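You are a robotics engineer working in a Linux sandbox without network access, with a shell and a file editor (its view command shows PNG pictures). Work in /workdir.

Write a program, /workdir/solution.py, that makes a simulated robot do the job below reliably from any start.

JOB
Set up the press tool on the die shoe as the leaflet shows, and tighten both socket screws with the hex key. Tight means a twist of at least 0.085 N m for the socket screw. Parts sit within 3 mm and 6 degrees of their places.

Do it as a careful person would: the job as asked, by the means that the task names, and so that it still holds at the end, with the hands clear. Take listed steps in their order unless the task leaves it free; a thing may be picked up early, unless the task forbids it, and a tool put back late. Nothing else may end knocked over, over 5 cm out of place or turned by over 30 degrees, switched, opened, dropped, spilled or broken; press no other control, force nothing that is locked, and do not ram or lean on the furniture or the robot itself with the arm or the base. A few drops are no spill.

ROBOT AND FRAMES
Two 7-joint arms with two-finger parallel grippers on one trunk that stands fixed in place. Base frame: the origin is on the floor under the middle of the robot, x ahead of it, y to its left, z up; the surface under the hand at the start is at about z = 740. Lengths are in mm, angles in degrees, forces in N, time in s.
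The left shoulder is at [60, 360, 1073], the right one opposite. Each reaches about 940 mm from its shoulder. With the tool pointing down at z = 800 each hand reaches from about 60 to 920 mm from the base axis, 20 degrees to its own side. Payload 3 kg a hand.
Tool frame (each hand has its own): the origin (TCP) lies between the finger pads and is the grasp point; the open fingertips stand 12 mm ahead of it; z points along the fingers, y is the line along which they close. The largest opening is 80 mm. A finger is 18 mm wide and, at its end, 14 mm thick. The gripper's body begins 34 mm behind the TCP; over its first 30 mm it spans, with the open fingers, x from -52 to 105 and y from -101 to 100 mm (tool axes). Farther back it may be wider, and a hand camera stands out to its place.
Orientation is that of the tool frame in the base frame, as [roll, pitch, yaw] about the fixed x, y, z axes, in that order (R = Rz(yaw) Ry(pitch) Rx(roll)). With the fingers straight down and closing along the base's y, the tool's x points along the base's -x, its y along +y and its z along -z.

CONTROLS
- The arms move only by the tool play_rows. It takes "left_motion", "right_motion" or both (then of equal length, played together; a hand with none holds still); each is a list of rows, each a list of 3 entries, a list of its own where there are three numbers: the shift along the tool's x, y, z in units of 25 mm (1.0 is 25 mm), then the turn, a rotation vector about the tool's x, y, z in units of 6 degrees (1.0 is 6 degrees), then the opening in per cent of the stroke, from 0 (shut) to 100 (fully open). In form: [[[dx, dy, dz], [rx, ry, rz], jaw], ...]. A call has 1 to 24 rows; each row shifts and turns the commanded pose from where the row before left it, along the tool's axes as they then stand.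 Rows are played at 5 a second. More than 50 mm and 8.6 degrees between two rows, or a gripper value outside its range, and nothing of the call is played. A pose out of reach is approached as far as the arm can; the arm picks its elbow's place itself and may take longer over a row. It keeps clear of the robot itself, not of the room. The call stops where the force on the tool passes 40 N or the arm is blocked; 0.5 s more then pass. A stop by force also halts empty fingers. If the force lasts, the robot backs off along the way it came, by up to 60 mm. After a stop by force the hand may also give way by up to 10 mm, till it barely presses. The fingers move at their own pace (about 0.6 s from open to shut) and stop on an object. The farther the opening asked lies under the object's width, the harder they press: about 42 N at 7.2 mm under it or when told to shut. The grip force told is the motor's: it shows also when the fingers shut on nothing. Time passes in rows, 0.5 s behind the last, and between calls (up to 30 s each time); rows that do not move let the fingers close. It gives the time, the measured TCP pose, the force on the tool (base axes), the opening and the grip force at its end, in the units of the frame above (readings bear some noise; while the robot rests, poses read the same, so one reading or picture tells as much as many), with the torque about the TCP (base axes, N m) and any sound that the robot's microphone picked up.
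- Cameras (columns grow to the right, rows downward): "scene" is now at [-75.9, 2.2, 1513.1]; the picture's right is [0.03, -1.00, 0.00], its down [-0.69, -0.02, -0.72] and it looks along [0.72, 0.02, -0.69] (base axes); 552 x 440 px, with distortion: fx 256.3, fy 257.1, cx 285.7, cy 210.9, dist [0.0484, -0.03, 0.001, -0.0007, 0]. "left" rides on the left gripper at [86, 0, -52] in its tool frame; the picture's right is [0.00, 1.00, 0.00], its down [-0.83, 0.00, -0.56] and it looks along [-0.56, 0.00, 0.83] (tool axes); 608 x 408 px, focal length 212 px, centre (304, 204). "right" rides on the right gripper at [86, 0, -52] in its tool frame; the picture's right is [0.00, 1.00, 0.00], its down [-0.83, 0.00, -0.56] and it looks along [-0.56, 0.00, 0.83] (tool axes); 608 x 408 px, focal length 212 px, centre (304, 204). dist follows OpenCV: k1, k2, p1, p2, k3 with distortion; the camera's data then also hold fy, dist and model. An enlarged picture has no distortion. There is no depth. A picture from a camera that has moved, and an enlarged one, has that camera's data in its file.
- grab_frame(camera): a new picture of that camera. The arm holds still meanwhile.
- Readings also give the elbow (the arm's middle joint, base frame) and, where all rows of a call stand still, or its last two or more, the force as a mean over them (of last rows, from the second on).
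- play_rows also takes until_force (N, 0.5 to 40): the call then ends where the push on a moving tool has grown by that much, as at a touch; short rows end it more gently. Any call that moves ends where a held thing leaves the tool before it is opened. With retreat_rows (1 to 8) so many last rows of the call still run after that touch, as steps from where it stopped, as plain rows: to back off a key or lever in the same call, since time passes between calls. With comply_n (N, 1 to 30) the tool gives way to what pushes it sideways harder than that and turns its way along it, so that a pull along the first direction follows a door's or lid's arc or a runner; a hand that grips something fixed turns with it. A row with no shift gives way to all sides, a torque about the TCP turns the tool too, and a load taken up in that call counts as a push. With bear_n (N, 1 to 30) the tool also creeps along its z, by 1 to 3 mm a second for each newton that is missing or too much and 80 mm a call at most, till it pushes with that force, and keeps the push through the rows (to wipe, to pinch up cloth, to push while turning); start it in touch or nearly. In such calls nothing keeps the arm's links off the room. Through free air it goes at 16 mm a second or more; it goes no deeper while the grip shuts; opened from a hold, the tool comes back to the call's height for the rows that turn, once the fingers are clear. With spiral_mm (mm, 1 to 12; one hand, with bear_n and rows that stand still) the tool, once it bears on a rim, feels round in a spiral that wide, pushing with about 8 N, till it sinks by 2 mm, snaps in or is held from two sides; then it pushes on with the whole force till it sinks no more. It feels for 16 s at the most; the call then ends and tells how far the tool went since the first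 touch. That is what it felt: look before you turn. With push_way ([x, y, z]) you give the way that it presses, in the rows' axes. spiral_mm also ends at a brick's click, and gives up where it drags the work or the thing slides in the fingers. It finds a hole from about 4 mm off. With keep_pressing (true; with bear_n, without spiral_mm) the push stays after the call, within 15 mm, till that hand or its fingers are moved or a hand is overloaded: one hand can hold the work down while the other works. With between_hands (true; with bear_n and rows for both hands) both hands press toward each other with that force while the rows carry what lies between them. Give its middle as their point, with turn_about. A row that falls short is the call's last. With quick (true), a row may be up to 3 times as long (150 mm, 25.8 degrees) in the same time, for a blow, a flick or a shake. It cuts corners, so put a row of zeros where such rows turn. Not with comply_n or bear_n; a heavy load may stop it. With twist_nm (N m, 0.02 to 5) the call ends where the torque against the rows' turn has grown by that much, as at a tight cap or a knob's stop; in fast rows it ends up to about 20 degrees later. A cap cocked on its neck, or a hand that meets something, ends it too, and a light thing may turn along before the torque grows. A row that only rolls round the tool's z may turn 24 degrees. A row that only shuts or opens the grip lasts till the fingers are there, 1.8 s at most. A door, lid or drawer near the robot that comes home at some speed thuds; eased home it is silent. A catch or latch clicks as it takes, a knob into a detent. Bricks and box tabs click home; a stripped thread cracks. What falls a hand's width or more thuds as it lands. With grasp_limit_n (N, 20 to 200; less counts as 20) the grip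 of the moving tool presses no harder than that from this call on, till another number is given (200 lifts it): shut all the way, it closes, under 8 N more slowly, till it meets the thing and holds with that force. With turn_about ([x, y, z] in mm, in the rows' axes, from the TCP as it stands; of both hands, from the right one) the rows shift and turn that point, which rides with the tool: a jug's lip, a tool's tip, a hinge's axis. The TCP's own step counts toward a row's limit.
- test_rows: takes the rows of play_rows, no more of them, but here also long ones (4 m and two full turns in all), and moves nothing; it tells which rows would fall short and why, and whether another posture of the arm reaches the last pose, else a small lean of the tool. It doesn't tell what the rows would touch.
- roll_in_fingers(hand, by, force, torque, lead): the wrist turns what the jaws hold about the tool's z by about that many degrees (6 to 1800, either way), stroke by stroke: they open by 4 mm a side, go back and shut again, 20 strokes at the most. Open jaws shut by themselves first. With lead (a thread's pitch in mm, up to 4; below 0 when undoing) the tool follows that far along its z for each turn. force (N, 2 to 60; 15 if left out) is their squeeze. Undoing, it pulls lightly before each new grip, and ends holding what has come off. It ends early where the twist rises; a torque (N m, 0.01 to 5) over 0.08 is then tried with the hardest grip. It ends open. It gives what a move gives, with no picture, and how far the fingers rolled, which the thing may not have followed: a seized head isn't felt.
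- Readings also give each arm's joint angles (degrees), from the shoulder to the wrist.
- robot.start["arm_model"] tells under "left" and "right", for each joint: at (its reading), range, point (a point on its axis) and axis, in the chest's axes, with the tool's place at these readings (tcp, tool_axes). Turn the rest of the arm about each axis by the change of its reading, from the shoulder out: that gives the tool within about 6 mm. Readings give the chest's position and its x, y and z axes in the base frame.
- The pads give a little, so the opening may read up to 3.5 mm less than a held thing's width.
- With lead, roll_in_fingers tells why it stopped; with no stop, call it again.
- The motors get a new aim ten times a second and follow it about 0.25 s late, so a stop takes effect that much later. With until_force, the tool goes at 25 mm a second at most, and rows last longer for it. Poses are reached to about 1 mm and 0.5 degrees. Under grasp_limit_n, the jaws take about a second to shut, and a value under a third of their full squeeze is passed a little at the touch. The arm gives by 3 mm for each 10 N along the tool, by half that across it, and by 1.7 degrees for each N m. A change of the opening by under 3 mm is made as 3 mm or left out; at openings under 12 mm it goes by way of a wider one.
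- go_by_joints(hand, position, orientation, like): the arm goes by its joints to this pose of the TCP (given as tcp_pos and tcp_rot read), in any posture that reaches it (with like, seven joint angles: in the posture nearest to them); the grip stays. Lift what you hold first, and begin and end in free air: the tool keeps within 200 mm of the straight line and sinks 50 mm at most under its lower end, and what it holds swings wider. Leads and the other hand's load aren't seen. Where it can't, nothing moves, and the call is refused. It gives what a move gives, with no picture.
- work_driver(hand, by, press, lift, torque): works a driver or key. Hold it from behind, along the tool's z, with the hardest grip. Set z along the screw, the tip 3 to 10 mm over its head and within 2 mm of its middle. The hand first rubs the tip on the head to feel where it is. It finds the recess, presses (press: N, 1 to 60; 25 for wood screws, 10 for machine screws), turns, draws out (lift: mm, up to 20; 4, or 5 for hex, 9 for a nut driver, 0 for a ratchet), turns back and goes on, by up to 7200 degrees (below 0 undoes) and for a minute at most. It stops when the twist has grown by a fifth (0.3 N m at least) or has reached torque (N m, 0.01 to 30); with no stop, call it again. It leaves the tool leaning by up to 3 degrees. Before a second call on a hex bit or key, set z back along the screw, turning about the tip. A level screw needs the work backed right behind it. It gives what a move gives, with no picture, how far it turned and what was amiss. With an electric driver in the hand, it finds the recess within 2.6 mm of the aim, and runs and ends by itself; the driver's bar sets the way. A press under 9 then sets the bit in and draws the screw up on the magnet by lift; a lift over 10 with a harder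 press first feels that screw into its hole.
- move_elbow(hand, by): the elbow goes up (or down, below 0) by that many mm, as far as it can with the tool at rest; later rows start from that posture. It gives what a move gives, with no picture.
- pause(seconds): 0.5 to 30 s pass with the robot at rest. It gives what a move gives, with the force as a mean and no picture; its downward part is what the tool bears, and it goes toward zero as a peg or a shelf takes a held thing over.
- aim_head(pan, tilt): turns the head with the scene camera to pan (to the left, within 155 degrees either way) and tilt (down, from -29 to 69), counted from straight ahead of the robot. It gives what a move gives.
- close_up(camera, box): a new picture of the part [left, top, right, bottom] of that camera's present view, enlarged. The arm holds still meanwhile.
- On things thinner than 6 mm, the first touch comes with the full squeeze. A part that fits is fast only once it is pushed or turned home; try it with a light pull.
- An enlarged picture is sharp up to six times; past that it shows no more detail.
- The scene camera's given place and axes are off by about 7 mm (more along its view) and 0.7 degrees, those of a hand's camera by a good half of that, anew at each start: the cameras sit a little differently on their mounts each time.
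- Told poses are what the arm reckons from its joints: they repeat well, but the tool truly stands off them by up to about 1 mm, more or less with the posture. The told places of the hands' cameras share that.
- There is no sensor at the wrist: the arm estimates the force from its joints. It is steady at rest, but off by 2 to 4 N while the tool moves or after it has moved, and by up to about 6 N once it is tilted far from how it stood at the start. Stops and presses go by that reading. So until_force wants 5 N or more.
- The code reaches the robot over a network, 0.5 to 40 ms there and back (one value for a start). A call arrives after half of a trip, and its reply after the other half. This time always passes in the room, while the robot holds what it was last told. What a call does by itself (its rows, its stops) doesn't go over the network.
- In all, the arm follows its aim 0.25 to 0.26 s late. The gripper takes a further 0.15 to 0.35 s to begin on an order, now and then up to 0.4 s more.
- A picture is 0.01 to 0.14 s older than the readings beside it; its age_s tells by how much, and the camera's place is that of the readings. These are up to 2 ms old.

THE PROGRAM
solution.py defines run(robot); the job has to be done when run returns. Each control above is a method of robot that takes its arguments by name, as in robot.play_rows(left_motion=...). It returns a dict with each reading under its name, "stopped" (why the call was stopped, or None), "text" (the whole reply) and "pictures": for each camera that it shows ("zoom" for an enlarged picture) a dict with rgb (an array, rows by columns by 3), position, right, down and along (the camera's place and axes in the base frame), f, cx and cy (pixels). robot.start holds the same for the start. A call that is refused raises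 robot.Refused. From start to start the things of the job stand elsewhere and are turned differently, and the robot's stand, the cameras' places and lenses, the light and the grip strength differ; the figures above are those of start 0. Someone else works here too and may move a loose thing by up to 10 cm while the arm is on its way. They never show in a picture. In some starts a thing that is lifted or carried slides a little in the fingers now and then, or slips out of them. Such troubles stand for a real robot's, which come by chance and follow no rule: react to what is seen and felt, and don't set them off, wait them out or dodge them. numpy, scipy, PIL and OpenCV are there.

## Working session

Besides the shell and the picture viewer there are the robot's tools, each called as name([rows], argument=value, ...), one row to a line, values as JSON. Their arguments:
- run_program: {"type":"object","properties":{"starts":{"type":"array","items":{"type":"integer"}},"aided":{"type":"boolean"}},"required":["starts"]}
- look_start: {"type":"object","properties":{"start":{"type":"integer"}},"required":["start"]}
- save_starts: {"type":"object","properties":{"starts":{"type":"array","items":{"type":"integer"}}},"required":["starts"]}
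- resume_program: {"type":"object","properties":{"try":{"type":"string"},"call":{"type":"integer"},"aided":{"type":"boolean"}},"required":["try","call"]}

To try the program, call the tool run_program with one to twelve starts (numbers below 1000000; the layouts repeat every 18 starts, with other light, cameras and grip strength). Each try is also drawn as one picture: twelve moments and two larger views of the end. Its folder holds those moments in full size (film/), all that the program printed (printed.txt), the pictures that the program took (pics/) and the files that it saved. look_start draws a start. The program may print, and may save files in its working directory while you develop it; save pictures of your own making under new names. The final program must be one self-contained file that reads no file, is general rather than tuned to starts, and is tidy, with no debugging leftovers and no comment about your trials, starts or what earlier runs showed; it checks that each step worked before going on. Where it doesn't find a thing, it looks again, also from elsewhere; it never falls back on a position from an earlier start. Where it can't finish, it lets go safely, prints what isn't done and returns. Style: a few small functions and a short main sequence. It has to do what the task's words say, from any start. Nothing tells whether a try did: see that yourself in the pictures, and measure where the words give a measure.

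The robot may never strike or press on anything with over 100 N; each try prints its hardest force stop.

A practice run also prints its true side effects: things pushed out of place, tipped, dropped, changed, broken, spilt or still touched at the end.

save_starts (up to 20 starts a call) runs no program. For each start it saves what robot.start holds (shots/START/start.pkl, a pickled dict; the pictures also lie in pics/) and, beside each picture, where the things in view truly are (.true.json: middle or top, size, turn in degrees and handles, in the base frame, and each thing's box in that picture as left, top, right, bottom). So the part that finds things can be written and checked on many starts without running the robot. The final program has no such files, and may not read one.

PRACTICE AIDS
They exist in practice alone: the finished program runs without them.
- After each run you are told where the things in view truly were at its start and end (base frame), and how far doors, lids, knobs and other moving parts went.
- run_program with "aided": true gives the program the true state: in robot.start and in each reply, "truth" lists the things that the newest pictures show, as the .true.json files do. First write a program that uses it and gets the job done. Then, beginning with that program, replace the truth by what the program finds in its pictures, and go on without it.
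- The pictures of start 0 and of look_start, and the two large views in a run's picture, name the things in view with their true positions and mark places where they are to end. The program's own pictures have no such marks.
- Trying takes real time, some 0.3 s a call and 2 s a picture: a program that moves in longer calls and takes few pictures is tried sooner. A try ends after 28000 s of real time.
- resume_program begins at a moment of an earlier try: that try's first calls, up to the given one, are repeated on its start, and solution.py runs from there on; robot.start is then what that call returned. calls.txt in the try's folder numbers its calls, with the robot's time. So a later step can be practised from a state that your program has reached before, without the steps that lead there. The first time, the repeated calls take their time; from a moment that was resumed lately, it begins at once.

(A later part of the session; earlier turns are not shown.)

View /workdir/pics/m.png

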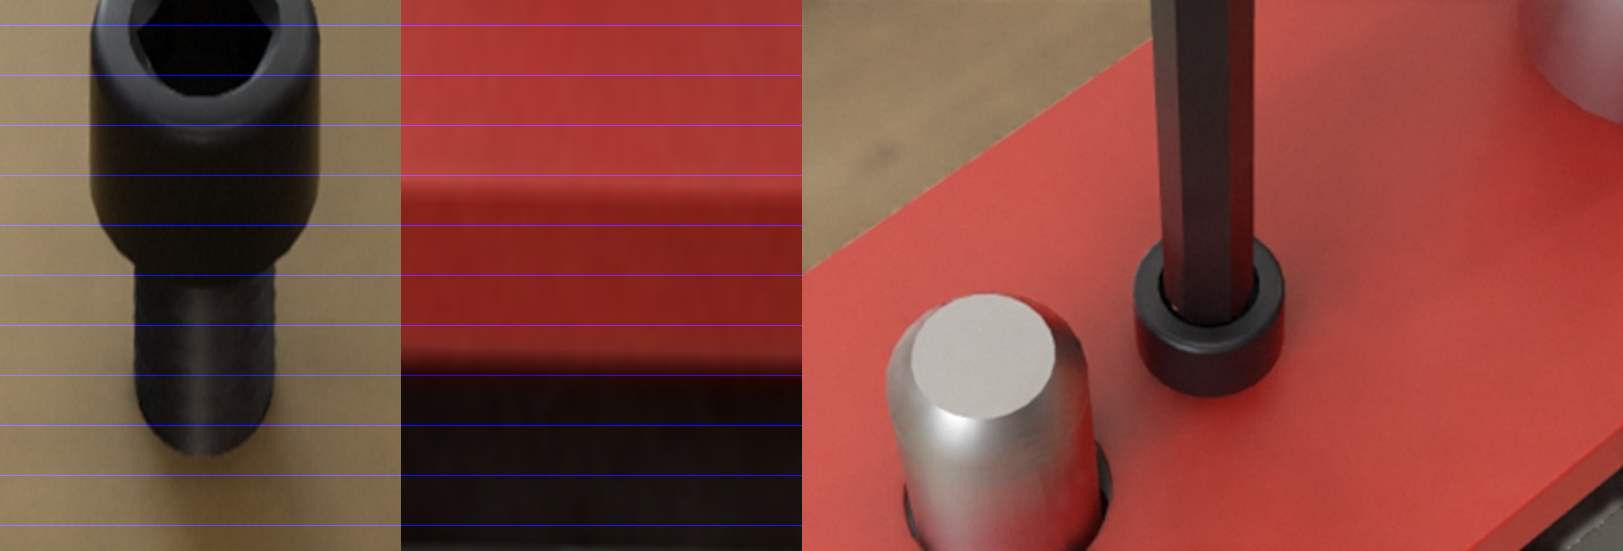

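View /workdir/pics/m2.png

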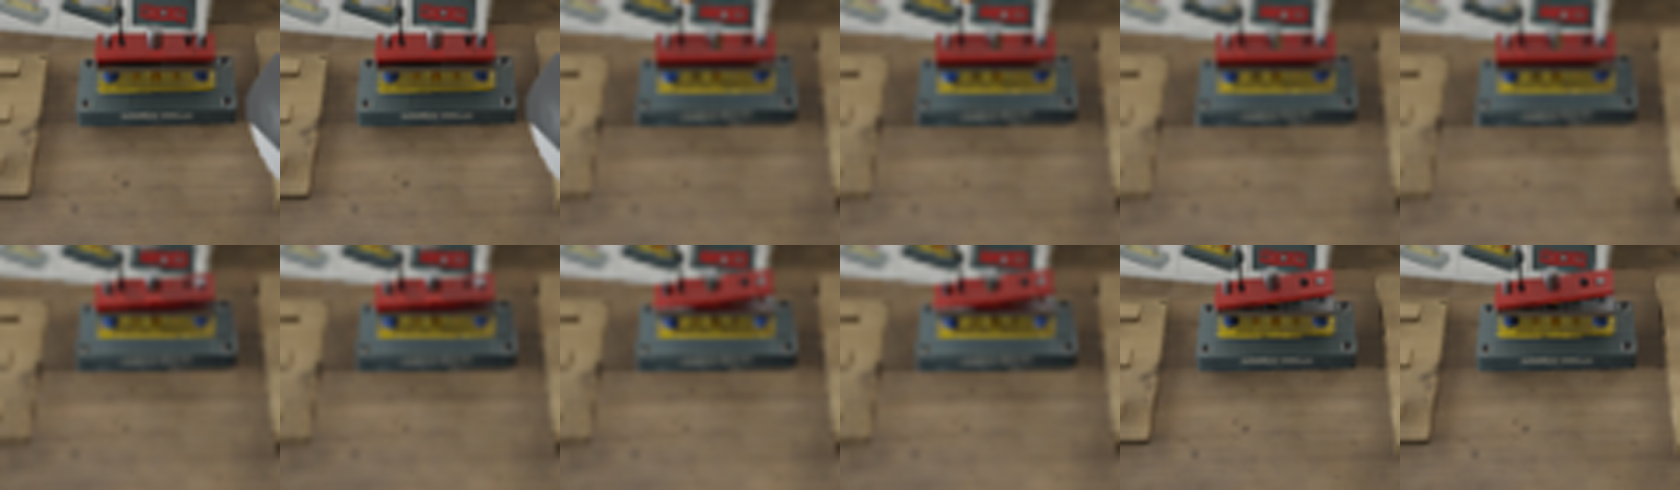

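```bash
cd /workdir; ls; ls dev runs; cat dev/core.py
```

```text
dev
pics
runs
shots
solution.py
start0
dev:
base.py
core.py
ld.py
mont.py
obs.pkl
plot.py
t0.py
t1.py
t2.py
t3.py
t4.py
t5.py
vis.py

runs:
002_start0
003_start4
004_start0
005_start0
006_start0
007_start0
008_start0
009_start1
010_start1
011_start1
012_start1
013_start1
014_start1
015_start1
016_start1
import cv2
import numpy as np
import pickle
from scipy import ndimage
from scipy.optimize import least_squares
from scipy.spatial.transform import Rotation
np.set_printoptions(precision=2, suppress=True, linewidth=200)

UP = np.array([0., 0., 1.])
MOUNT = np.array([86.4, 0., -52.])
MOUNT_AXES = np.array([[0., 1., 0.], [-.8266, 0., -.5628], [-.5628, 0., .8266]]).T


def turn(vector):
    return Rotation.from_rotvec(vector, degrees=True).as_matrix()


def down(yaw=0., tilt=0.):
    return turn([0, 0, yaw]) @ turn([0, -tilt, 0]) @ np.diag([-1., 1., -1.])


class View:
    def __init__(self, rgb, pos, axes, f, centre):
        self.rgb, self.pos, self.axes, self.f, self.centre = rgb, pos, axes, f, np.array(centre)

    def project(self, points):
        q = (np.asarray(points) - self.pos) @ self.axes
        return self.centre + self.f * q[..., :2] / np.maximum(q[..., 2:], 1.)

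    def on_plane(self, uv, z):
        uv = (np.asarray(uv, float) - self.centre) / self.f
        ray = np.concatenate([uv, np.ones_like(uv[..., :1])], -1) @ self.axes.T
        return self.pos + ray * (z - self.pos[2]) / ray[..., 2:]

    def sample(self, points):
        uv = (self.project(points) - .5).astype(np.float32)
        return cv2.remap(self.rgb.astype(np.float32), uv[..., 0], uv[..., 1], cv2.INTER_LINEAR)


def grid(centre, half, res):
    hx, hy = np.round(np.broadcast_to(half, 2) / res).astype(int)
    x, y = np.mgrid[-hx:hx + 1, -hy:hy + 1] * res
    return np.stack([centre[0] + x, centre[1] + y, np.full(x.shape, float(centre[2]))], -1)


def fit_rim(view, centre, radius, span=1.5, sign=1):
    centre = np.array(centre, float)
    a = np.linspace(0, 2 * np.pi, 90, endpoint=False)
    out = np.stack([np.cos(a), np.sin(a), 0 * a], 1)
    for _ in range(3):
        radii = radius + np.arange(-span, span, .04)
        slope = ndimage.gaussian_filter1d(view.sample(centre + out[:, None] * radii[:, None]), 4, axis=1, order=1)
        edge = radii[(sign * slope.mean(2) if sign else np.linalg.norm(slope, axis=2)).argmax(1)]
        fit = least_squares(lambda x: out[:, :2] @ x[:2] + x[2] - edge, [0, 0, radius], loss='cauchy', f_scale=.1)
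        centre[:2] += fit.x[:2]
        radius, span = fit.x[2], max(.6, span * .6)
    return centre, radius, np.mean(abs(fit.fun) < .2)


def match_holes(view, centre, holes, search, res=.25):
    holes = np.array(holes, float)
    half = (abs(holes[:, :2]) + holes[:, 2:] + 2).max(0)
    xy = grid([0, 0, 0], half, res)
    rings = [np.hypot(xy[..., 0] - x, xy[..., 1] - y) - r for x, y, r in holes]
    kernel = sum(d * np.exp(-2 * d * d) for d in rings).astype(np.float32)
    score = cv2.matchTemplate(view.sample(grid(centre, half + search, res)).mean(2), kernel, cv2.TM_CCORR)
    ij = np.array(np.unravel_index(score.argmax(), score.shape)) - (np.array(score.shape) - 1) / 2
    return np.r_[centre[:2] + ij * res, centre[2]]


class Arm:
    def __init__(self, robot, side):
        self.robot, self.side = robot, side
        self.mount, self.twist = MOUNT.copy(), np.eye(3)
        self.read(robot.start)
        self.jaw, self.yaw = min(80., self.width), self.angles()[0]

    def read(self, reply):
        self.reply = reply
        self.pos = np.array(reply[self.side + '_tcp_pos'], float)
        self.rot = Rotation.from_euler('xyz', reply[self.side + '_tcp_rot'], degrees=True).as_matrix()
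        self.force = np.array(reply[self.side + '_contact_force'], float)
        self.width = reply[self.side + '_gripper_width']
        self.stopped = reply['stopped']

    def play(self, rows, **options):
        self.read(self.robot.play_rows(**{self.side + '_motion': rows}, **options))
        return not self.stopped

    def still(self, count):
        return [[[0, 0, 0], [0, 0, 0], self.jaw / .8]] * count

    def angles(self):
        middle = 45. if self.side == 'right' else -45.
        yaw = (np.degrees(np.arctan2(-self.rot[0, 1], self.rot[1, 1])) - middle + 180) % 360 - 180 + middle
        z = turn([0, 0, -yaw]) @ self.rot[:, 2]
        return np.array([yaw, np.degrees(np.arctan2(z[0], -z[2]))])

    def rows(self, goal, angles, step):
        pos, rot, first = self.pos.copy(), self.rot, self.angles()
        count = int(max(1, np.ceil(np.linalg.norm(goal - pos) / step), np.ceil(np.linalg.norm(angles - first) / 7.5)))
        rows = []
        for i in range(count):
            shift = np.round(rot.T @ (goal - pos) / (count - i), 1)
            aim = down(*(first + (angles - first) * (i + 1) / count))
            spin = np.round(Rotation.from_matrix(rot.T @ aim).as_rotvec(degrees=True), 1)
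            pos, rot = pos + rot @ shift, rot @ turn(spin)
            rows.append([(shift / 25).tolist(), (spin / 6).tolist(), self.jaw / .8])
        return rows

    def move(self, goal, yaw=None, tilt=0., step=35., settle=2, **options):
        self.yaw = self.yaw if yaw is None else yaw
        rows = self.rows(np.array(goal, float), np.array([self.yaw, tilt]), step) + self.still(settle)
        return all(self.play(rows[i:i + 24], **options) for i in range(0, len(rows), 24))

    def travel(self, goal, yaw, height=925.):
        if self.pos[2] < height - 3:
            self.move([*self.pos[:2], height], settle=0)
        self.move([*goal[:2], max(height, goal[2])], yaw, settle=0)
        self.move(goal)

    def grip(self, width, **options):
        self.jaw = float(width)
        self.play(self.still(2), **options)

    def camera(self):
        return View(None, self.pos + self.rot @ self.mount, self.rot @ MOUNT_AXES @ self.twist, 212.1, [304, 204])

    def look(self, centre=None, half=20.):
        if centre is None:
            pic = self.robot.grab_frame(camera=self.side)['pictures'][self.side]
        else:
            corners = np.array(centre) + np.array(half) * (np.indices((2, 2, 2)).reshape(3, -1).T * 2 - 1)
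            uv = np.clip(self.camera().project(corners), 0, [608, 408])
            box = np.r_[np.floor(uv.min(0)), np.ceil(uv.max(0))].astype(int).tolist()
            pic = self.robot.close_up(camera=self.side, box=box)['pictures']['zoom']
        axes = np.stack([pic['right'], pic['down'], pic['along']], 1)
        view = View(pic['rgb'], self.pos + self.rot @ self.mount, axes @ self.twist, pic['f'], [pic['cx'], pic['cy']])
        view.tp, view.tR, view.told = self.pos, self.rot, pic['position']
        return view

    def show(s, tag=''):
        r = s.reply
        print(tag, 'p', *s.pos, 'r', *r[s.side+'_tcp_rot'], 'F', *s.force, 'w', s.width, 'STOP' if s.stopped else '')
    def tail(s):
        print('   >>', s.reply['text'].split('head pan')[1].split('\n',1)[1:])


SHOE_HOLES = np.array([[0, 58, 6.15], [0, 26, 8.7], [0, 0, 11.2], [0, -26, 8.7], [0, -58, 6.15], [40, 45, 4.2], [40, -45, 4.2]])


def calibrate(arm, shoe):
    shots = []
    side = 1 if arm.side == 'right' else -1
    for x, y, z, yaw in (-20, 40, 150, 0), (0, 0, 110, -70), (10, -30, 80, 0), (-35, 0, 130, 90), (20, 0, 70, 90):
        arm.move(shoe + [x, y * side, z], yaw * side)
        view = arm.look(shoe + [15, 0, 0], [35, 72, 0])
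        mid = match_holes(view, shoe, SHOE_HOLES, 10)
        rims = [fit_rim(view, mid + [x, y, 0], r)[0] for x, y, r in SHOE_HOLES]
        shots.append((view, arm.rot, view.project(rims)))

    def misses(x):
        holes = x[6:9] + np.c_[SHOE_HOLES[:, :2], np.zeros(7)] @ turn([0, 0, x[9]]).T
        return np.ravel([(View(None, v.pos + rot @ x[:3], v.axes @ turn(x[3:6]), v.f, v.centre).on_plane(uv, x[8]) - holes)[:, :2]
                         for v, rot, uv in shots])
    fit = least_squares(lambda x: np.r_[misses(x), (x[8] - shoe[2]) * 3], np.r_[np.zeros(6), shoe, 0])
    print('cal', arm.side, fit.x, 'rms', misses(fit.x).std())
    arm.mount, arm.twist = arm.mount + fit.x[:3], turn(fit.x[3:6])
    return fit.x[6:9]


def clearance(tcp, yaw, opening, obstacles):
    w = opening / 2
    boxes = np.array([[-9, 9, w + 15, -12], [-11, 11, w + 27, 10], [-25, 25, 103, 33], [-52, -25, 17, 45], [70, 112, 15, 30], [25, 85, 8, 66]])
    o = np.array(obstacles, float)
    x, y, _ = ((o[:, :3] - tcp) @ down(yaw)).T[:, :, None]
    gap = np.hypot(np.maximum(0, np.maximum(boxes[:, 0] - x, x - boxes[:, 1])), np.maximum(0, abs(y) - boxes[:, 2])) - o[:, 3:]
    return np.maximum(gap, tcp[2] + boxes[:, 3] - o[:, 2:3]).min()


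def free_yaw(tcp, opening, obstacles):
    return max(range(-90, 186, 5), key=lambda yaw: min(clearance(tcp, yaw, opening, obstacles), 10) - abs(yaw - 90) / 100)
```

```bash
cd /workdir; for f in t0 t1 t2 t3 t4 t5 ld mont; do echo "#### $f"; cat dev/$f.py; done
```

```text
#### t0

def truth(robot):
    return robot.start['truth']

def insert(arm, hole, below, depth, force, yaw, tag):
    """below: tip under the TCP"""
    arm.travel(hole+[0,0,below+9], yaw, height=max(925, 870+below)); 
    arm.move(hole+[0,0,below+4]); arm.show(tag+' over')
    arm.look(hole+[0,0,6],14)
    arm.move(hole+[0,0,below-depth], step=4, settle=0, until_force=6); arm.show(tag+' in %.1f'%(hole[2]+below-arm.pos[2]))
    for f in force:
        arm.play(arm.still(10), bear_n=f, comply_n=2); arm.show(tag+' bear %d: %.1f'%(f,hole[2]+below-arm.pos[2]))

def pick(arm, top, d, hold, obst, tag, yaw=None):
    tcp=top+[0,0,12-hold]
    if yaw is None: yaw=free_yaw(tcp,d+12,obst)
    print(tag,'yaw',yaw,clearance(tcp,yaw,d+12,obst))
    arm.jaw=d+12
    arm.travel(top+[0,0,45],yaw)
    arm.look(top-[0,0,5],d/2+10)
    arm.move(tcp, step=6, until_force=8)
    arm.grip(0)
    off=arm.pos[2]-top[2]
    arm.move(arm.pos+[0,0,35], step=7); arm.show(tag+' lift')
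    return off

#### t1

def truth(robot):
    return robot.start['truth']

def insert(arm, hole, below, depth, force, yaw, tag):
    """below: tip under the TCP"""
    arm.travel(hole+[0,0,below+9], yaw, height=max(925, 870+below)); arm.show(tag+' over')
    arm.move(hole+[0,0,below+4]); arm.show(tag+' over')
    arm.look(hole+[0,0,6],14)
    arm.move(hole+[0,0,below-depth], step=4, settle=0, until_force=6); arm.show(tag+' in %.1f'%(hole[2]+below-arm.pos[2]))
    for f in force:
        arm.play(arm.still(10), bear_n=f, comply_n=2); arm.show(tag+' bear %d: %.1f'%(f,hole[2]+below-arm.pos[2]))

def pick(arm, top, d, hold, obst, tag, yaw=None):
    tcp=top+[0,0,12-hold]
    if yaw is None: yaw=free_yaw(tcp,d+12,obst)
    print(tag,'yaw',yaw,clearance(tcp,yaw,d+12,obst))
    arm.jaw=d+12
    arm.travel(top+[0,0,45],yaw)
    arm.look(top-[0,0,5],d/2+10)
    arm.move(tcp, step=6, until_force=8); arm.show(tag+' at')
    arm.grip(0); arm.show(tag+' grip')
    off=arm.pos[2]-top[2]
    arm.move(arm.pos+[0,0,35], step=7); arm.show(tag+' lift')
    return off

def run(robot):
    L, R = Arm(robot,'left'), Arm(robot,'right')
    T={}
    for t in robot.start['truth']: T.setdefault(t['name'],[]).append(np.array(t['centre'][:2]+[t['foot_top_z'][1]]))
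    S0=np.r_[T['large punch'][0][:2]+[77,278],768.]
    L.move([560, 420, 1050], 0)
    R.move(S0+[0,0,220],0)
    S = calibrate(R, S0); print(S, R.mount.tolist(), Rotation.from_matrix(R.twist).as_rotvec(degrees=True).tolist())
    T['gauge pin']=[S0+[-77,-333,15],S0+[-155,-333,15]]
    T['guide pillar']=[S0+[79,-223,87],S0+[79,-278,87]]
    T['socket screw']=[S0+[1,-278,13],S0+[1,-333,13]]
    key=[[*(S0+[79+x,-333,80]),8] for x in (-30,-15,0,15,30)]
    rad={'large die button':11,'small die button':8.5,'gauge pin':4,'guide pillar':6,'die spring':11,'large punch':9,'small punch':6.5,'socket screw':5}
    def obst(): return key+[[*p,rad[k]] for k in rad for p in T.get(k,[])]
    for name,d,length,hold,hole,depth,forces in (
        ('large die button',22,24,7.5,[0,0],14,(12,25)),('small die button',17,24,7.5,[0,26],14,(12,25)),('small die button',17,24,7.5,[0,-26],14,(12,25)),
        ('gauge pin',8,38,12,[40,45],24,(8,15,25)),('gauge pin',8,38,12,[40,-45],24,(8,15,25)),
        ('guide pillar',12,110,18,[0,58],26,(8,15,25)),('guide pillar',12,110,18,[0,-58],26,(8,15,25))):
        top=T[name].pop(0)
        off=pick(R,top,d,hold,obst(),name)
        insert(R,S+[*hole,0],length+off,depth,forces,90,name)
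        R.grip(d+10); R.move(R.pos+[0,0,40])
    R.move(R.pos+[0,0,30]); R.look(S+[0,0,30],[30,70,40])
#### t2

def plate(L, S, c, thick, zfinal, dy, tag):
    L.jaw=60
    L.travel(c+[0,dy,120],-90); L.look(c+[0,0,thick],[26,78,0])
    L.move(c+[0,dy,10], step=8, until_force=8); L.show(tag+' at')
    L.grip(0); below=L.pos[2]-c[2]
    L.move(L.pos+[0,0,30],step=7); L.show(tag+' lift'); L.look()
    L.travel(S+[0,dy,87+below+8],-90); L.move(S+[0,dy,87+below+4]); L.show(tag+' over'); L.look()
    L.move([*S[:2]+[0,dy],zfinal+below], step=5, settle=0, until_force=8); L.show(tag+' in %.1f'%(L.pos[2]-below))
    L.play(L.still(10), bear_n=6, comply_n=2); L.show(tag+' bear %.1f'%(L.pos[2]-below))
    L.grip(56); L.move([*L.pos[:2],925]); L.look(S+[0,0,40],[30,70,40])
    L.move([560, 400, 1000], -45)

def run(robot):
    L, R = Arm(robot,'left'), Arm(robot,'right')
    R.mount=np.array([89.326,-1.357,-53.06]); R.twist=turn([-0.2115,-0.2483,0.567]); S=np.array([688,20.1,768.]); S0=S.round()
    key=[[*(S0+[79+x,-333,80]),8] for x in (-30,-15,0,15,30)]
    T={'large die button':[np.array([749,-241,790.])],'die spring':[np.array([543,-190,796.]),np.array([651,-282,796.])],
       'large punch':[S0+[-77,-278,29]],'small punch':[S0+[-77,-168,29],S0+[-77,-223,29]],'socket screw':[S0+[1,-278,13],S0+[1,-333,13]]}
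    rad={'large die button':11,'small die button':8.5,'gauge pin':4,'guide pillar':6,'die spring':11,'large punch':9,'small punch':6.5,'socket screw':5}
    def obst(): return key+[[*p,rad[k]] for k in rad for p in T.get(k,[])]
    R.jaw=30; R.travel(S+[0,0,40],90); R.move(S+[0,0,32]); R.look(S+[0,0,0],[20,40,0]); R.move(S+[0,0,160])
    R.move([600,-300,1000],45)
    plate(L,S,S0+[-35,240,-6],5,770,5,'stripper')
    for y in (58,-58):
        off=pick(R,T['die spring'].pop(0),22,9,obst(),'spring')
        R.travel(S+[0,y,87+30+off+8],90); R.move(S+[0,y,87+30+off+4]); R.look(S+[0,y,95],18)
        R.move(S+[0,y,57],step=5,settle=0,until_force=6); R.show('spring in')
        R.grip(34); R.move([*R.pos[:2],925])
    R.look(S+[0,0,40],[30,70,40]); R.move([600,-300,1000],45)
    plate(L,S,S0+[-120,240,-6],10,805,0,'punch plate')
    R.travel(S+[0,0,130],90); R.look(S+[0,0,55],[25,70,0]);  R.travel(S+[-10,0,130],0); R.look(S+[0,0,55],[25,70,0])
#### t3

def plate(L, S, c, thick, zfinal, dy, tag):
    L.jaw=60
    L.travel(c+[0,dy,120],-90); L.look(c+[0,0,thick],[26,78,0])
    L.move(c+[0,dy,10], step=8, until_force=8); L.show(tag+' at')
    L.grip(0); below=L.pos[2]-c[2]
    L.move(L.pos+[0,0,30],step=7); L.show(tag+' lift'); L.look()
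    L.travel(S+[0,dy,87+below+8],-90); L.move(S+[0,dy,87+below+4]); L.show(tag+' over'); L.look()
    L.move([*S[:2]+[0,dy],zfinal+below], step=5, settle=0, until_force=8); L.show(tag+' in %.1f'%(L.pos[2]-below))
    L.play(L.still(10), bear_n=6, comply_n=2); L.show(tag+' bear %.1f'%(L.pos[2]-below))
    L.grip(56); L.move([*L.pos[:2],925]); L.look(S+[0,0,40],[30,70,40])
    L.move([560, 400, 1000], -45)

def run(robot):
    L, R = Arm(robot,'left'), Arm(robot,'right')
    R.mount=np.array([89.326,-1.357,-53.06]); R.twist=turn([-0.2115,-0.2483,0.567]); S=np.array([688,20.1,768.]); S0=S.round()
    key=[[*(S0+[79+x,-333,80]),8] for x in (-30,-15,0,15,30)]
    T={'large die button':[np.array([749,-241,790.])],'die spring':[np.array([543,-190,796.]),np.array([651,-282,796.])],
       'large punch':[S0+[-77,-278,29]],'small punch':[S0+[-77,-168,29],S0+[-77,-223,29]],'socket screw':[S0+[1,-278,13],S0+[1,-333,13]]}
    rad={'large die button':11,'small die button':8.5,'gauge pin':4,'guide pillar':6,'die spring':11,'large punch':9,'small punch':6.5,'socket screw':5}
    def obst(): return key+[[*p,rad[k]] for k in rad for p in T.get(k,[])]
    for name,d,y in (('small punch',13,26),('large punch',18,0),('small punch',13,-26)):
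        off=pick(R,T[name].pop(0),d,8,obst(),name)
        insert(R,S+[0,y,55.4],52+off,44,(8,),90,name)
        R.grip(d+10); R.move(R.pos+[0,0,40])
    R.travel(S+[-10,0,130],0); R.look(S+[0,0,55],[25,70,10]); R.move([600,-300,1000],45)
    plate(L,S,S0+[50,240,-6],8,825,0,'shank plate')
    R.travel(S+[-10,0,150],0); R.look(S+[0,0,75],[25,70,10])
    R.jaw=60
    K=S0+[79,-333,0]
    for dx,dy,yaw in ((-40,0,0),(0,-30,90),(0,30,-90)):
        R.travel(K+[dx,dy,140],yaw); R.look(K+[0,0,45],[45,20,45]) 
    R.travel(T['socket screw'][0]+[0,0,30],90);  R.look(T['socket screw'][0]-[0,0,7],8); R.move([*R.pos[:2],925])
#### t4

def plate(L, S, c, thick, zfinal, dy, tag):
    L.jaw=60
    L.travel(c+[0,dy,120],-90); L.look(c+[0,0,thick],[26,78,0])
    L.move(c+[0,dy,10], step=8, until_force=8); L.show(tag+' at')
    L.grip(0); below=L.pos[2]-c[2]
    L.move(L.pos+[0,0,30],step=7); L.show(tag+' lift'); L.look()
    L.travel(S+[0,dy,87+below+8],-90); L.move(S+[0,dy,87+below+4]); L.show(tag+' over'); L.look()
    L.move([*S[:2]+[0,dy],zfinal+below], step=5, settle=0, until_force=8); L.show(tag+' in %.1f'%(L.pos[2]-below))
    L.play(L.still(10), bear_n=6, comply_n=2); L.show(tag+' bear %.1f'%(L.pos[2]-below))
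    L.grip(56); L.move([*L.pos[:2],925]); L.look(S+[0,0,40],[30,70,40])
    L.move([560, 400, 1000], -45)

def run(robot):
    L, R = Arm(robot,'left'), Arm(robot,'right')
    R.mount=np.array([89.326,-1.357,-53.06]); R.twist=turn([-0.2115,-0.2483,0.567]); S=np.array([688,20.1,768.]); S0=S.round()
    key=[[*(S0+[79+x,-333,80]),8] for x in (-30,-15,0,15,30)]
    T={'large die button':[np.array([749,-241,790.])],'die spring':[np.array([543,-190,796.]),np.array([651,-282,796.])],
       'large punch':[S0+[-77,-278,29]],'small punch':[S0+[-77,-168,29],S0+[-77,-223,29]],'socket screw':[S0+[1,-278,13],S0+[1,-333,13]]}
    rad={'large die button':11,'small die button':8.5,'gauge pin':4,'guide pillar':6,'die spring':11,'large punch':9,'small punch':6.5,'socket screw':5}
    def obst(): return key+[[*p,rad[k]] for k in rad for p in T.get(k,[])]
    for y in (41,-41):
        off=pick(R,T['socket screw'].pop(0),10,7,obst(),'screw')
        R.look(R.pos-[0,0,20],18)
        insert(R,S+[0,y,72],30+off,22,(5,),90,'screw')
        R.grip(20); R.move(R.pos+[0,0,40])
    R.travel(S+[-10,0,150],0); R.look(S+[0,0,75],[15,70,10])
    K=S0+[79,-333,74]
    R.jaw=30; R.travel(K+[0,0,40],0); R.move(K,step=6,until_force=8); R.grip(0); R.show('key'); R.look(K-[0,0,30],[20,20,50])
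    R.move(K+[0,0,40],step=7); R.show('lift'); R.look(R.pos-[0,0,92],10)
    R.travel(S+[0,41,86+97+9],0,height=990);  R.move(S+[0,41,86+97+5]); R.show('over'); R.look(S+[0,41,86],10)
    R.read(robot.work_driver(hand='right',by=2500,press=10,lift=5,torque=0.12)); R.show('driven'); R.tail(); print(R.reply['t'])
    R.look(S+[0,41,82],12)
#### t5

def plate(L, S, c, thick, zfinal, dy, tag):
    L.jaw=60
    L.travel(c+[0,dy,120],-90); L.look(c+[0,0,thick],[26,78,0])
    L.move(c+[0,dy,10], step=8, until_force=8); L.show(tag+' at')
    L.grip(0); below=L.pos[2]-c[2]
    L.move(L.pos+[0,0,30],step=7); L.show(tag+' lift'); L.look()
    L.travel(S+[0,dy,87+below+8],-90); L.move(S+[0,dy,87+below+4]); L.show(tag+' over'); L.look()
    L.move([*S[:2]+[0,dy],zfinal+below], step=5, settle=0, until_force=8); L.show(tag+' in %.1f'%(L.pos[2]-below))
    L.play(L.still(10), bear_n=6, comply_n=2); L.show(tag+' bear %.1f'%(L.pos[2]-below))
    L.grip(56); L.move([*L.pos[:2],925]); L.look(S+[0,0,40],[30,70,40])
    L.move([560, 400, 1000], -45)

def run(robot):
    L, R = Arm(robot,'left'), Arm(robot,'right')
    R.mount=np.array([89.326,-1.357,-53.06]); R.twist=turn([-0.2115,-0.2483,0.567]); S=np.array([688,20.1,768.]); S0=S.round()
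    R.jaw=0
    def sh(t): print(t,'z',R.pos[2],'yaw %.1f'%R.angles()[0],'Tz',R.reply['right_ft_torque'][2],R.width,(R.stopped or '')[25:80])
    P=R.pos.copy(); P[:2]=687.7,61.2; P[2]=950
    for k in range(3):
        R.move(P,R.angles()[0]); R.move(P,200)
        R.move(P-[0,0,20],step=3,settle=0,until_force=5); sh('touch'); o=[]
        for i in range(24):
            R.play([[[0,0,0],[0,0,5/6],0]]*2+R.still(3),bear_n=5); o.append((R.pos[2],R.reply['right_ft_torque'][2],R.width))
            if 'sound' in R.reply['text'] or 'crack' in R.reply['text'] or R.stopped: print(i); R.tail()
        for row in np.array(o).T: print(*row)
        R.look(S+[0,41,78],10)
#### ld
import json, cv2, numpy as np
from core import *
def load(p, dm=(0,0,0), tw=(0,0,0)):
    c=json.load(open(p+'.json')); rgb=cv2.imread(p+'.png')[:,:,::-1].copy()
    A=np.stack([c['right'],c['down'],c['along']],1); R=A@MOUNT_AXES.T
    return View(rgb, np.array(c['position'])+R@np.array(dm,float)+[.5,.3,0], A@turn(tw), c['f'], [c['cx'],c['cy']])
def flat(v,c,half,res,axis=2):
    g=grid([0,0,0],half,res)[::-1,::-1]
    if axis==1: g=np.stack([-g[...,1],g[...,2],g[...,0]],-1)
    if axis==0: g=np.stack([g[...,2],g[...,1],g[...,0]],-1)
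    return v.sample(g+c).astype(np.uint8)[:,:,::-1].copy()
#### mont
import sys, cv2, numpy as np
# usage: mont.py out cols scale flip files...
out, cols, sc, flip = sys.argv[1], int(sys.argv[2]), float(sys.argv[3]), int(sys.argv[4])
ims=[cv2.imread(f) for f in sys.argv[5:]]
if flip: ims=[cv2.rotate(i,cv2.ROTATE_180) for i in ims]
ims=[cv2.resize(i,None,fx=sc,fy=sc,interpolation=cv2.INTER_CUBIC if sc>1 else cv2.INTER_AREA) for i in ims]
H=max(i.shape[0] for i in ims); W=max(i.shape[1] for i in ims)
rows=(len(ims)+cols-1)//cols
M=np.zeros((rows*H,cols*W,3),np.uint8)
for k,i in enumerate(ims):
    M[k//cols*H:k//cols*H+i.shape[0],k%cols*W:k%cols*W+i.shape[1]]=i
    cv2.putText(M,sys.argv[5+k].split('/')[-1][:-4],(k%cols*W+3,k//cols*H+12),0,0.4,(0,255,255),1)
cv2.imwrite(out,M)
```

View /workdir/start0/pics/000_scene.png

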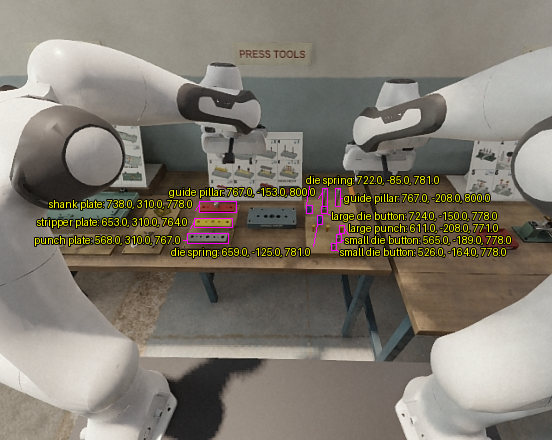

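```bash
cd /workdir; ls runs/016_start1 runs/016_start1/film runs/016_start1/pics runs/012_start1/pics; ls shots/3 shots/3/pics; cat shots/3/pics/*scene.true.json | head -60; cat start0/pics/000_scene.json
```

```text
runs/012_start1/pics:
361_zoom.json
361_zoom.png
365_zoom.json
365_zoom.png
370_zoom.json
370_zoom.png
379_zoom.json
379_zoom.png
383_zoom.json
383_zoom.png
388_zoom.json
388_zoom.png
397_zoom.json
397_zoom.png
403_zoom.json
403_zoom.png
405_zoom.json
405_zoom.png
410_zoom.json
410_zoom.png
413_zoom.json
413_zoom.png

runs/016_start1:
calls.txt
film
film.png
pics
printed.txt
solution.py

runs/016_start1/film:
00_714s.png
01_714s.png
02_752s.png
03_752s.png
04_793s.png
05_793s.png
06_834s.png
07_834s.png
08_879s.png
09_879s.png
10_907s.png
11_907s.png

runs/016_start1/pics:
506_zoom.json
506_zoom.png
536_zoom.json
536_zoom.png
566_zoom.json
566_zoom.png
596_zoom.json
596_zoom.png
shots/3:
pics
start.pkl

shots/3/pics:
000_left.json
000_left.png
000_left.true.json
000_right.json
000_right.png
000_right.true.json
000_scene.json
000_scene.png
000_scene.true.json
{"time_s": 0.0, "things": [{"name": "large die button", "centre": [622.0, -315.0, 778.0], "size": [22.0, 22.0, 24.0], "yaw": -25.0, "tilt": 0, "foot_top_z": [766.0, 790.0], "box": [359, 219, 367, 228]}, {"name": "large punch", "centre": [661.0, -308.0, 771.0], "size": [18.0, 18.0, 52.0], "yaw": -90.0, "tilt": 0, "foot_top_z": [745.0, 797.0], "box": [356, 211, 362, 219]}, {"name": "small die button", "centre": [728.0, -195.0, 778.0], "size": [17.0, 17.0, 24.0], "yaw": -3.0, "tilt": 0, "foot_top_z": [766.0, 790.0], "box": [324, 201, 329, 208]}, {"name": "small punch", "centre": [661.0, -198.0, 771.0], "size": [13.0, 13.0, 52.0], "yaw": -90.0, "tilt": 0, "foot_top_z": [745.0, 797.0]}, {"name": "small die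 button", "centre": [767.0, -230.0, 778.0], "size": [17.0, 17.0, 24.0], "yaw": -115.0, "tilt": 0, "foot_top_z": [766.0, 790.0], "box": [332, 195, 336, 202]}, {"name": "small punch", "centre": [661.0, -253.0, 771.0], "size": [13.0, 13.0, 52.0], "yaw": -90.0, "tilt": 0, "foot_top_z": [745.0, 797.0]}, {"name": "guide pillar", "centre": [817.0, -253.0, 800.0], "size": [12.0, 12.0, 110.0], "yaw": -90.0, "tilt": 0, "foot_top_z": [745.0, 855.0], "box": [335, 174, 341, 193]}, {"name": "gauge pin", "centre": [583.0, -363.0, 764.0], "size": [8.0, 8.0, 38.0], "yaw": -90.0, "tilt": 0, "foot_top_z": [745.0, 783.0]}, {"name": "die spring", "centre": [706.0, -268.0, 781.0], "size": [22.0, 22.0, 30.0], "yaw": 18.0, "tilt": 0, "foot_top_z": [766.0, 796.0], "box": [343, 203, 349, 212]}, {"name": "guide pillar", "centre": [817.0, -308.0, 800.0], "size": [12.0, 12.0, 110.0], "yaw": -90.0, "tilt": 0, "foot_top_z": [745.0, 855.0], "box": [349, 174, 354, 192]}, {"name": "gauge pin", "centre": [661.0, -363.0, 764.0], "size": [8.0, 8.0, 38.0], "yaw": -90.0, "tilt": 0, "foot_top_z": [745.0, 783.0]}, {"name": "die spring", "centre": [778.0, -290.0, 781.0], "size": [22.0, 22.0, 30.0], "yaw": -177.0, "tilt": 0, "foot_top_z": [766.0, 796.0], "box": [345, 191, 351, 199]}, {"name": "stripper plate", "centre": [703.0, 210.0, 764.0], "size": [148.0, 44.0, 5.0], "yaw": -90.0, "tilt": 0, "foot_top_z": [762.0, 767.0], "box": [203, 210, 242, 220]}, {"name": "punch plate", "centre": [618.0, 210.0, 767.0], "size": [148.0, 44.0, 10.0], "yaw": -90.0, "tilt": 0, "foot_top_z": [762.0, 772.0], "box": [198, 225, 241, 237]}, {"name": "shank plate", "centre": [788.0, 210.0, 778.0], "size": [148.0, 44.0, 32.0], "yaw": -90.0, "tilt": 0, "foot_top_z": [762.0, 794.0], "box": [206, 197, 244, 205]}, {"name": "socket screw",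 "centre": [739.0, -308.0, 766.0], "size": [10.0, 10.0, 30.0], "yaw": -90.0, "tilt": 0, "foot_top_z": [751.0, 781.0]}]}{"position": [-75.9, 2.2, 1513.1], "right": [0.0261, -0.9997, 0.0], "down": [-0.6919, -0.018, -0.7218], "along": [0.7216, 0.0188, -0.6921], "f": 256.3, "cx": 285.7, "cy": 210.9, "fy": 257.1, "dist": [0.0484, -0.03, 0.001, -0.0007, 0], "model": "radial", "age_s": 0.035}
```

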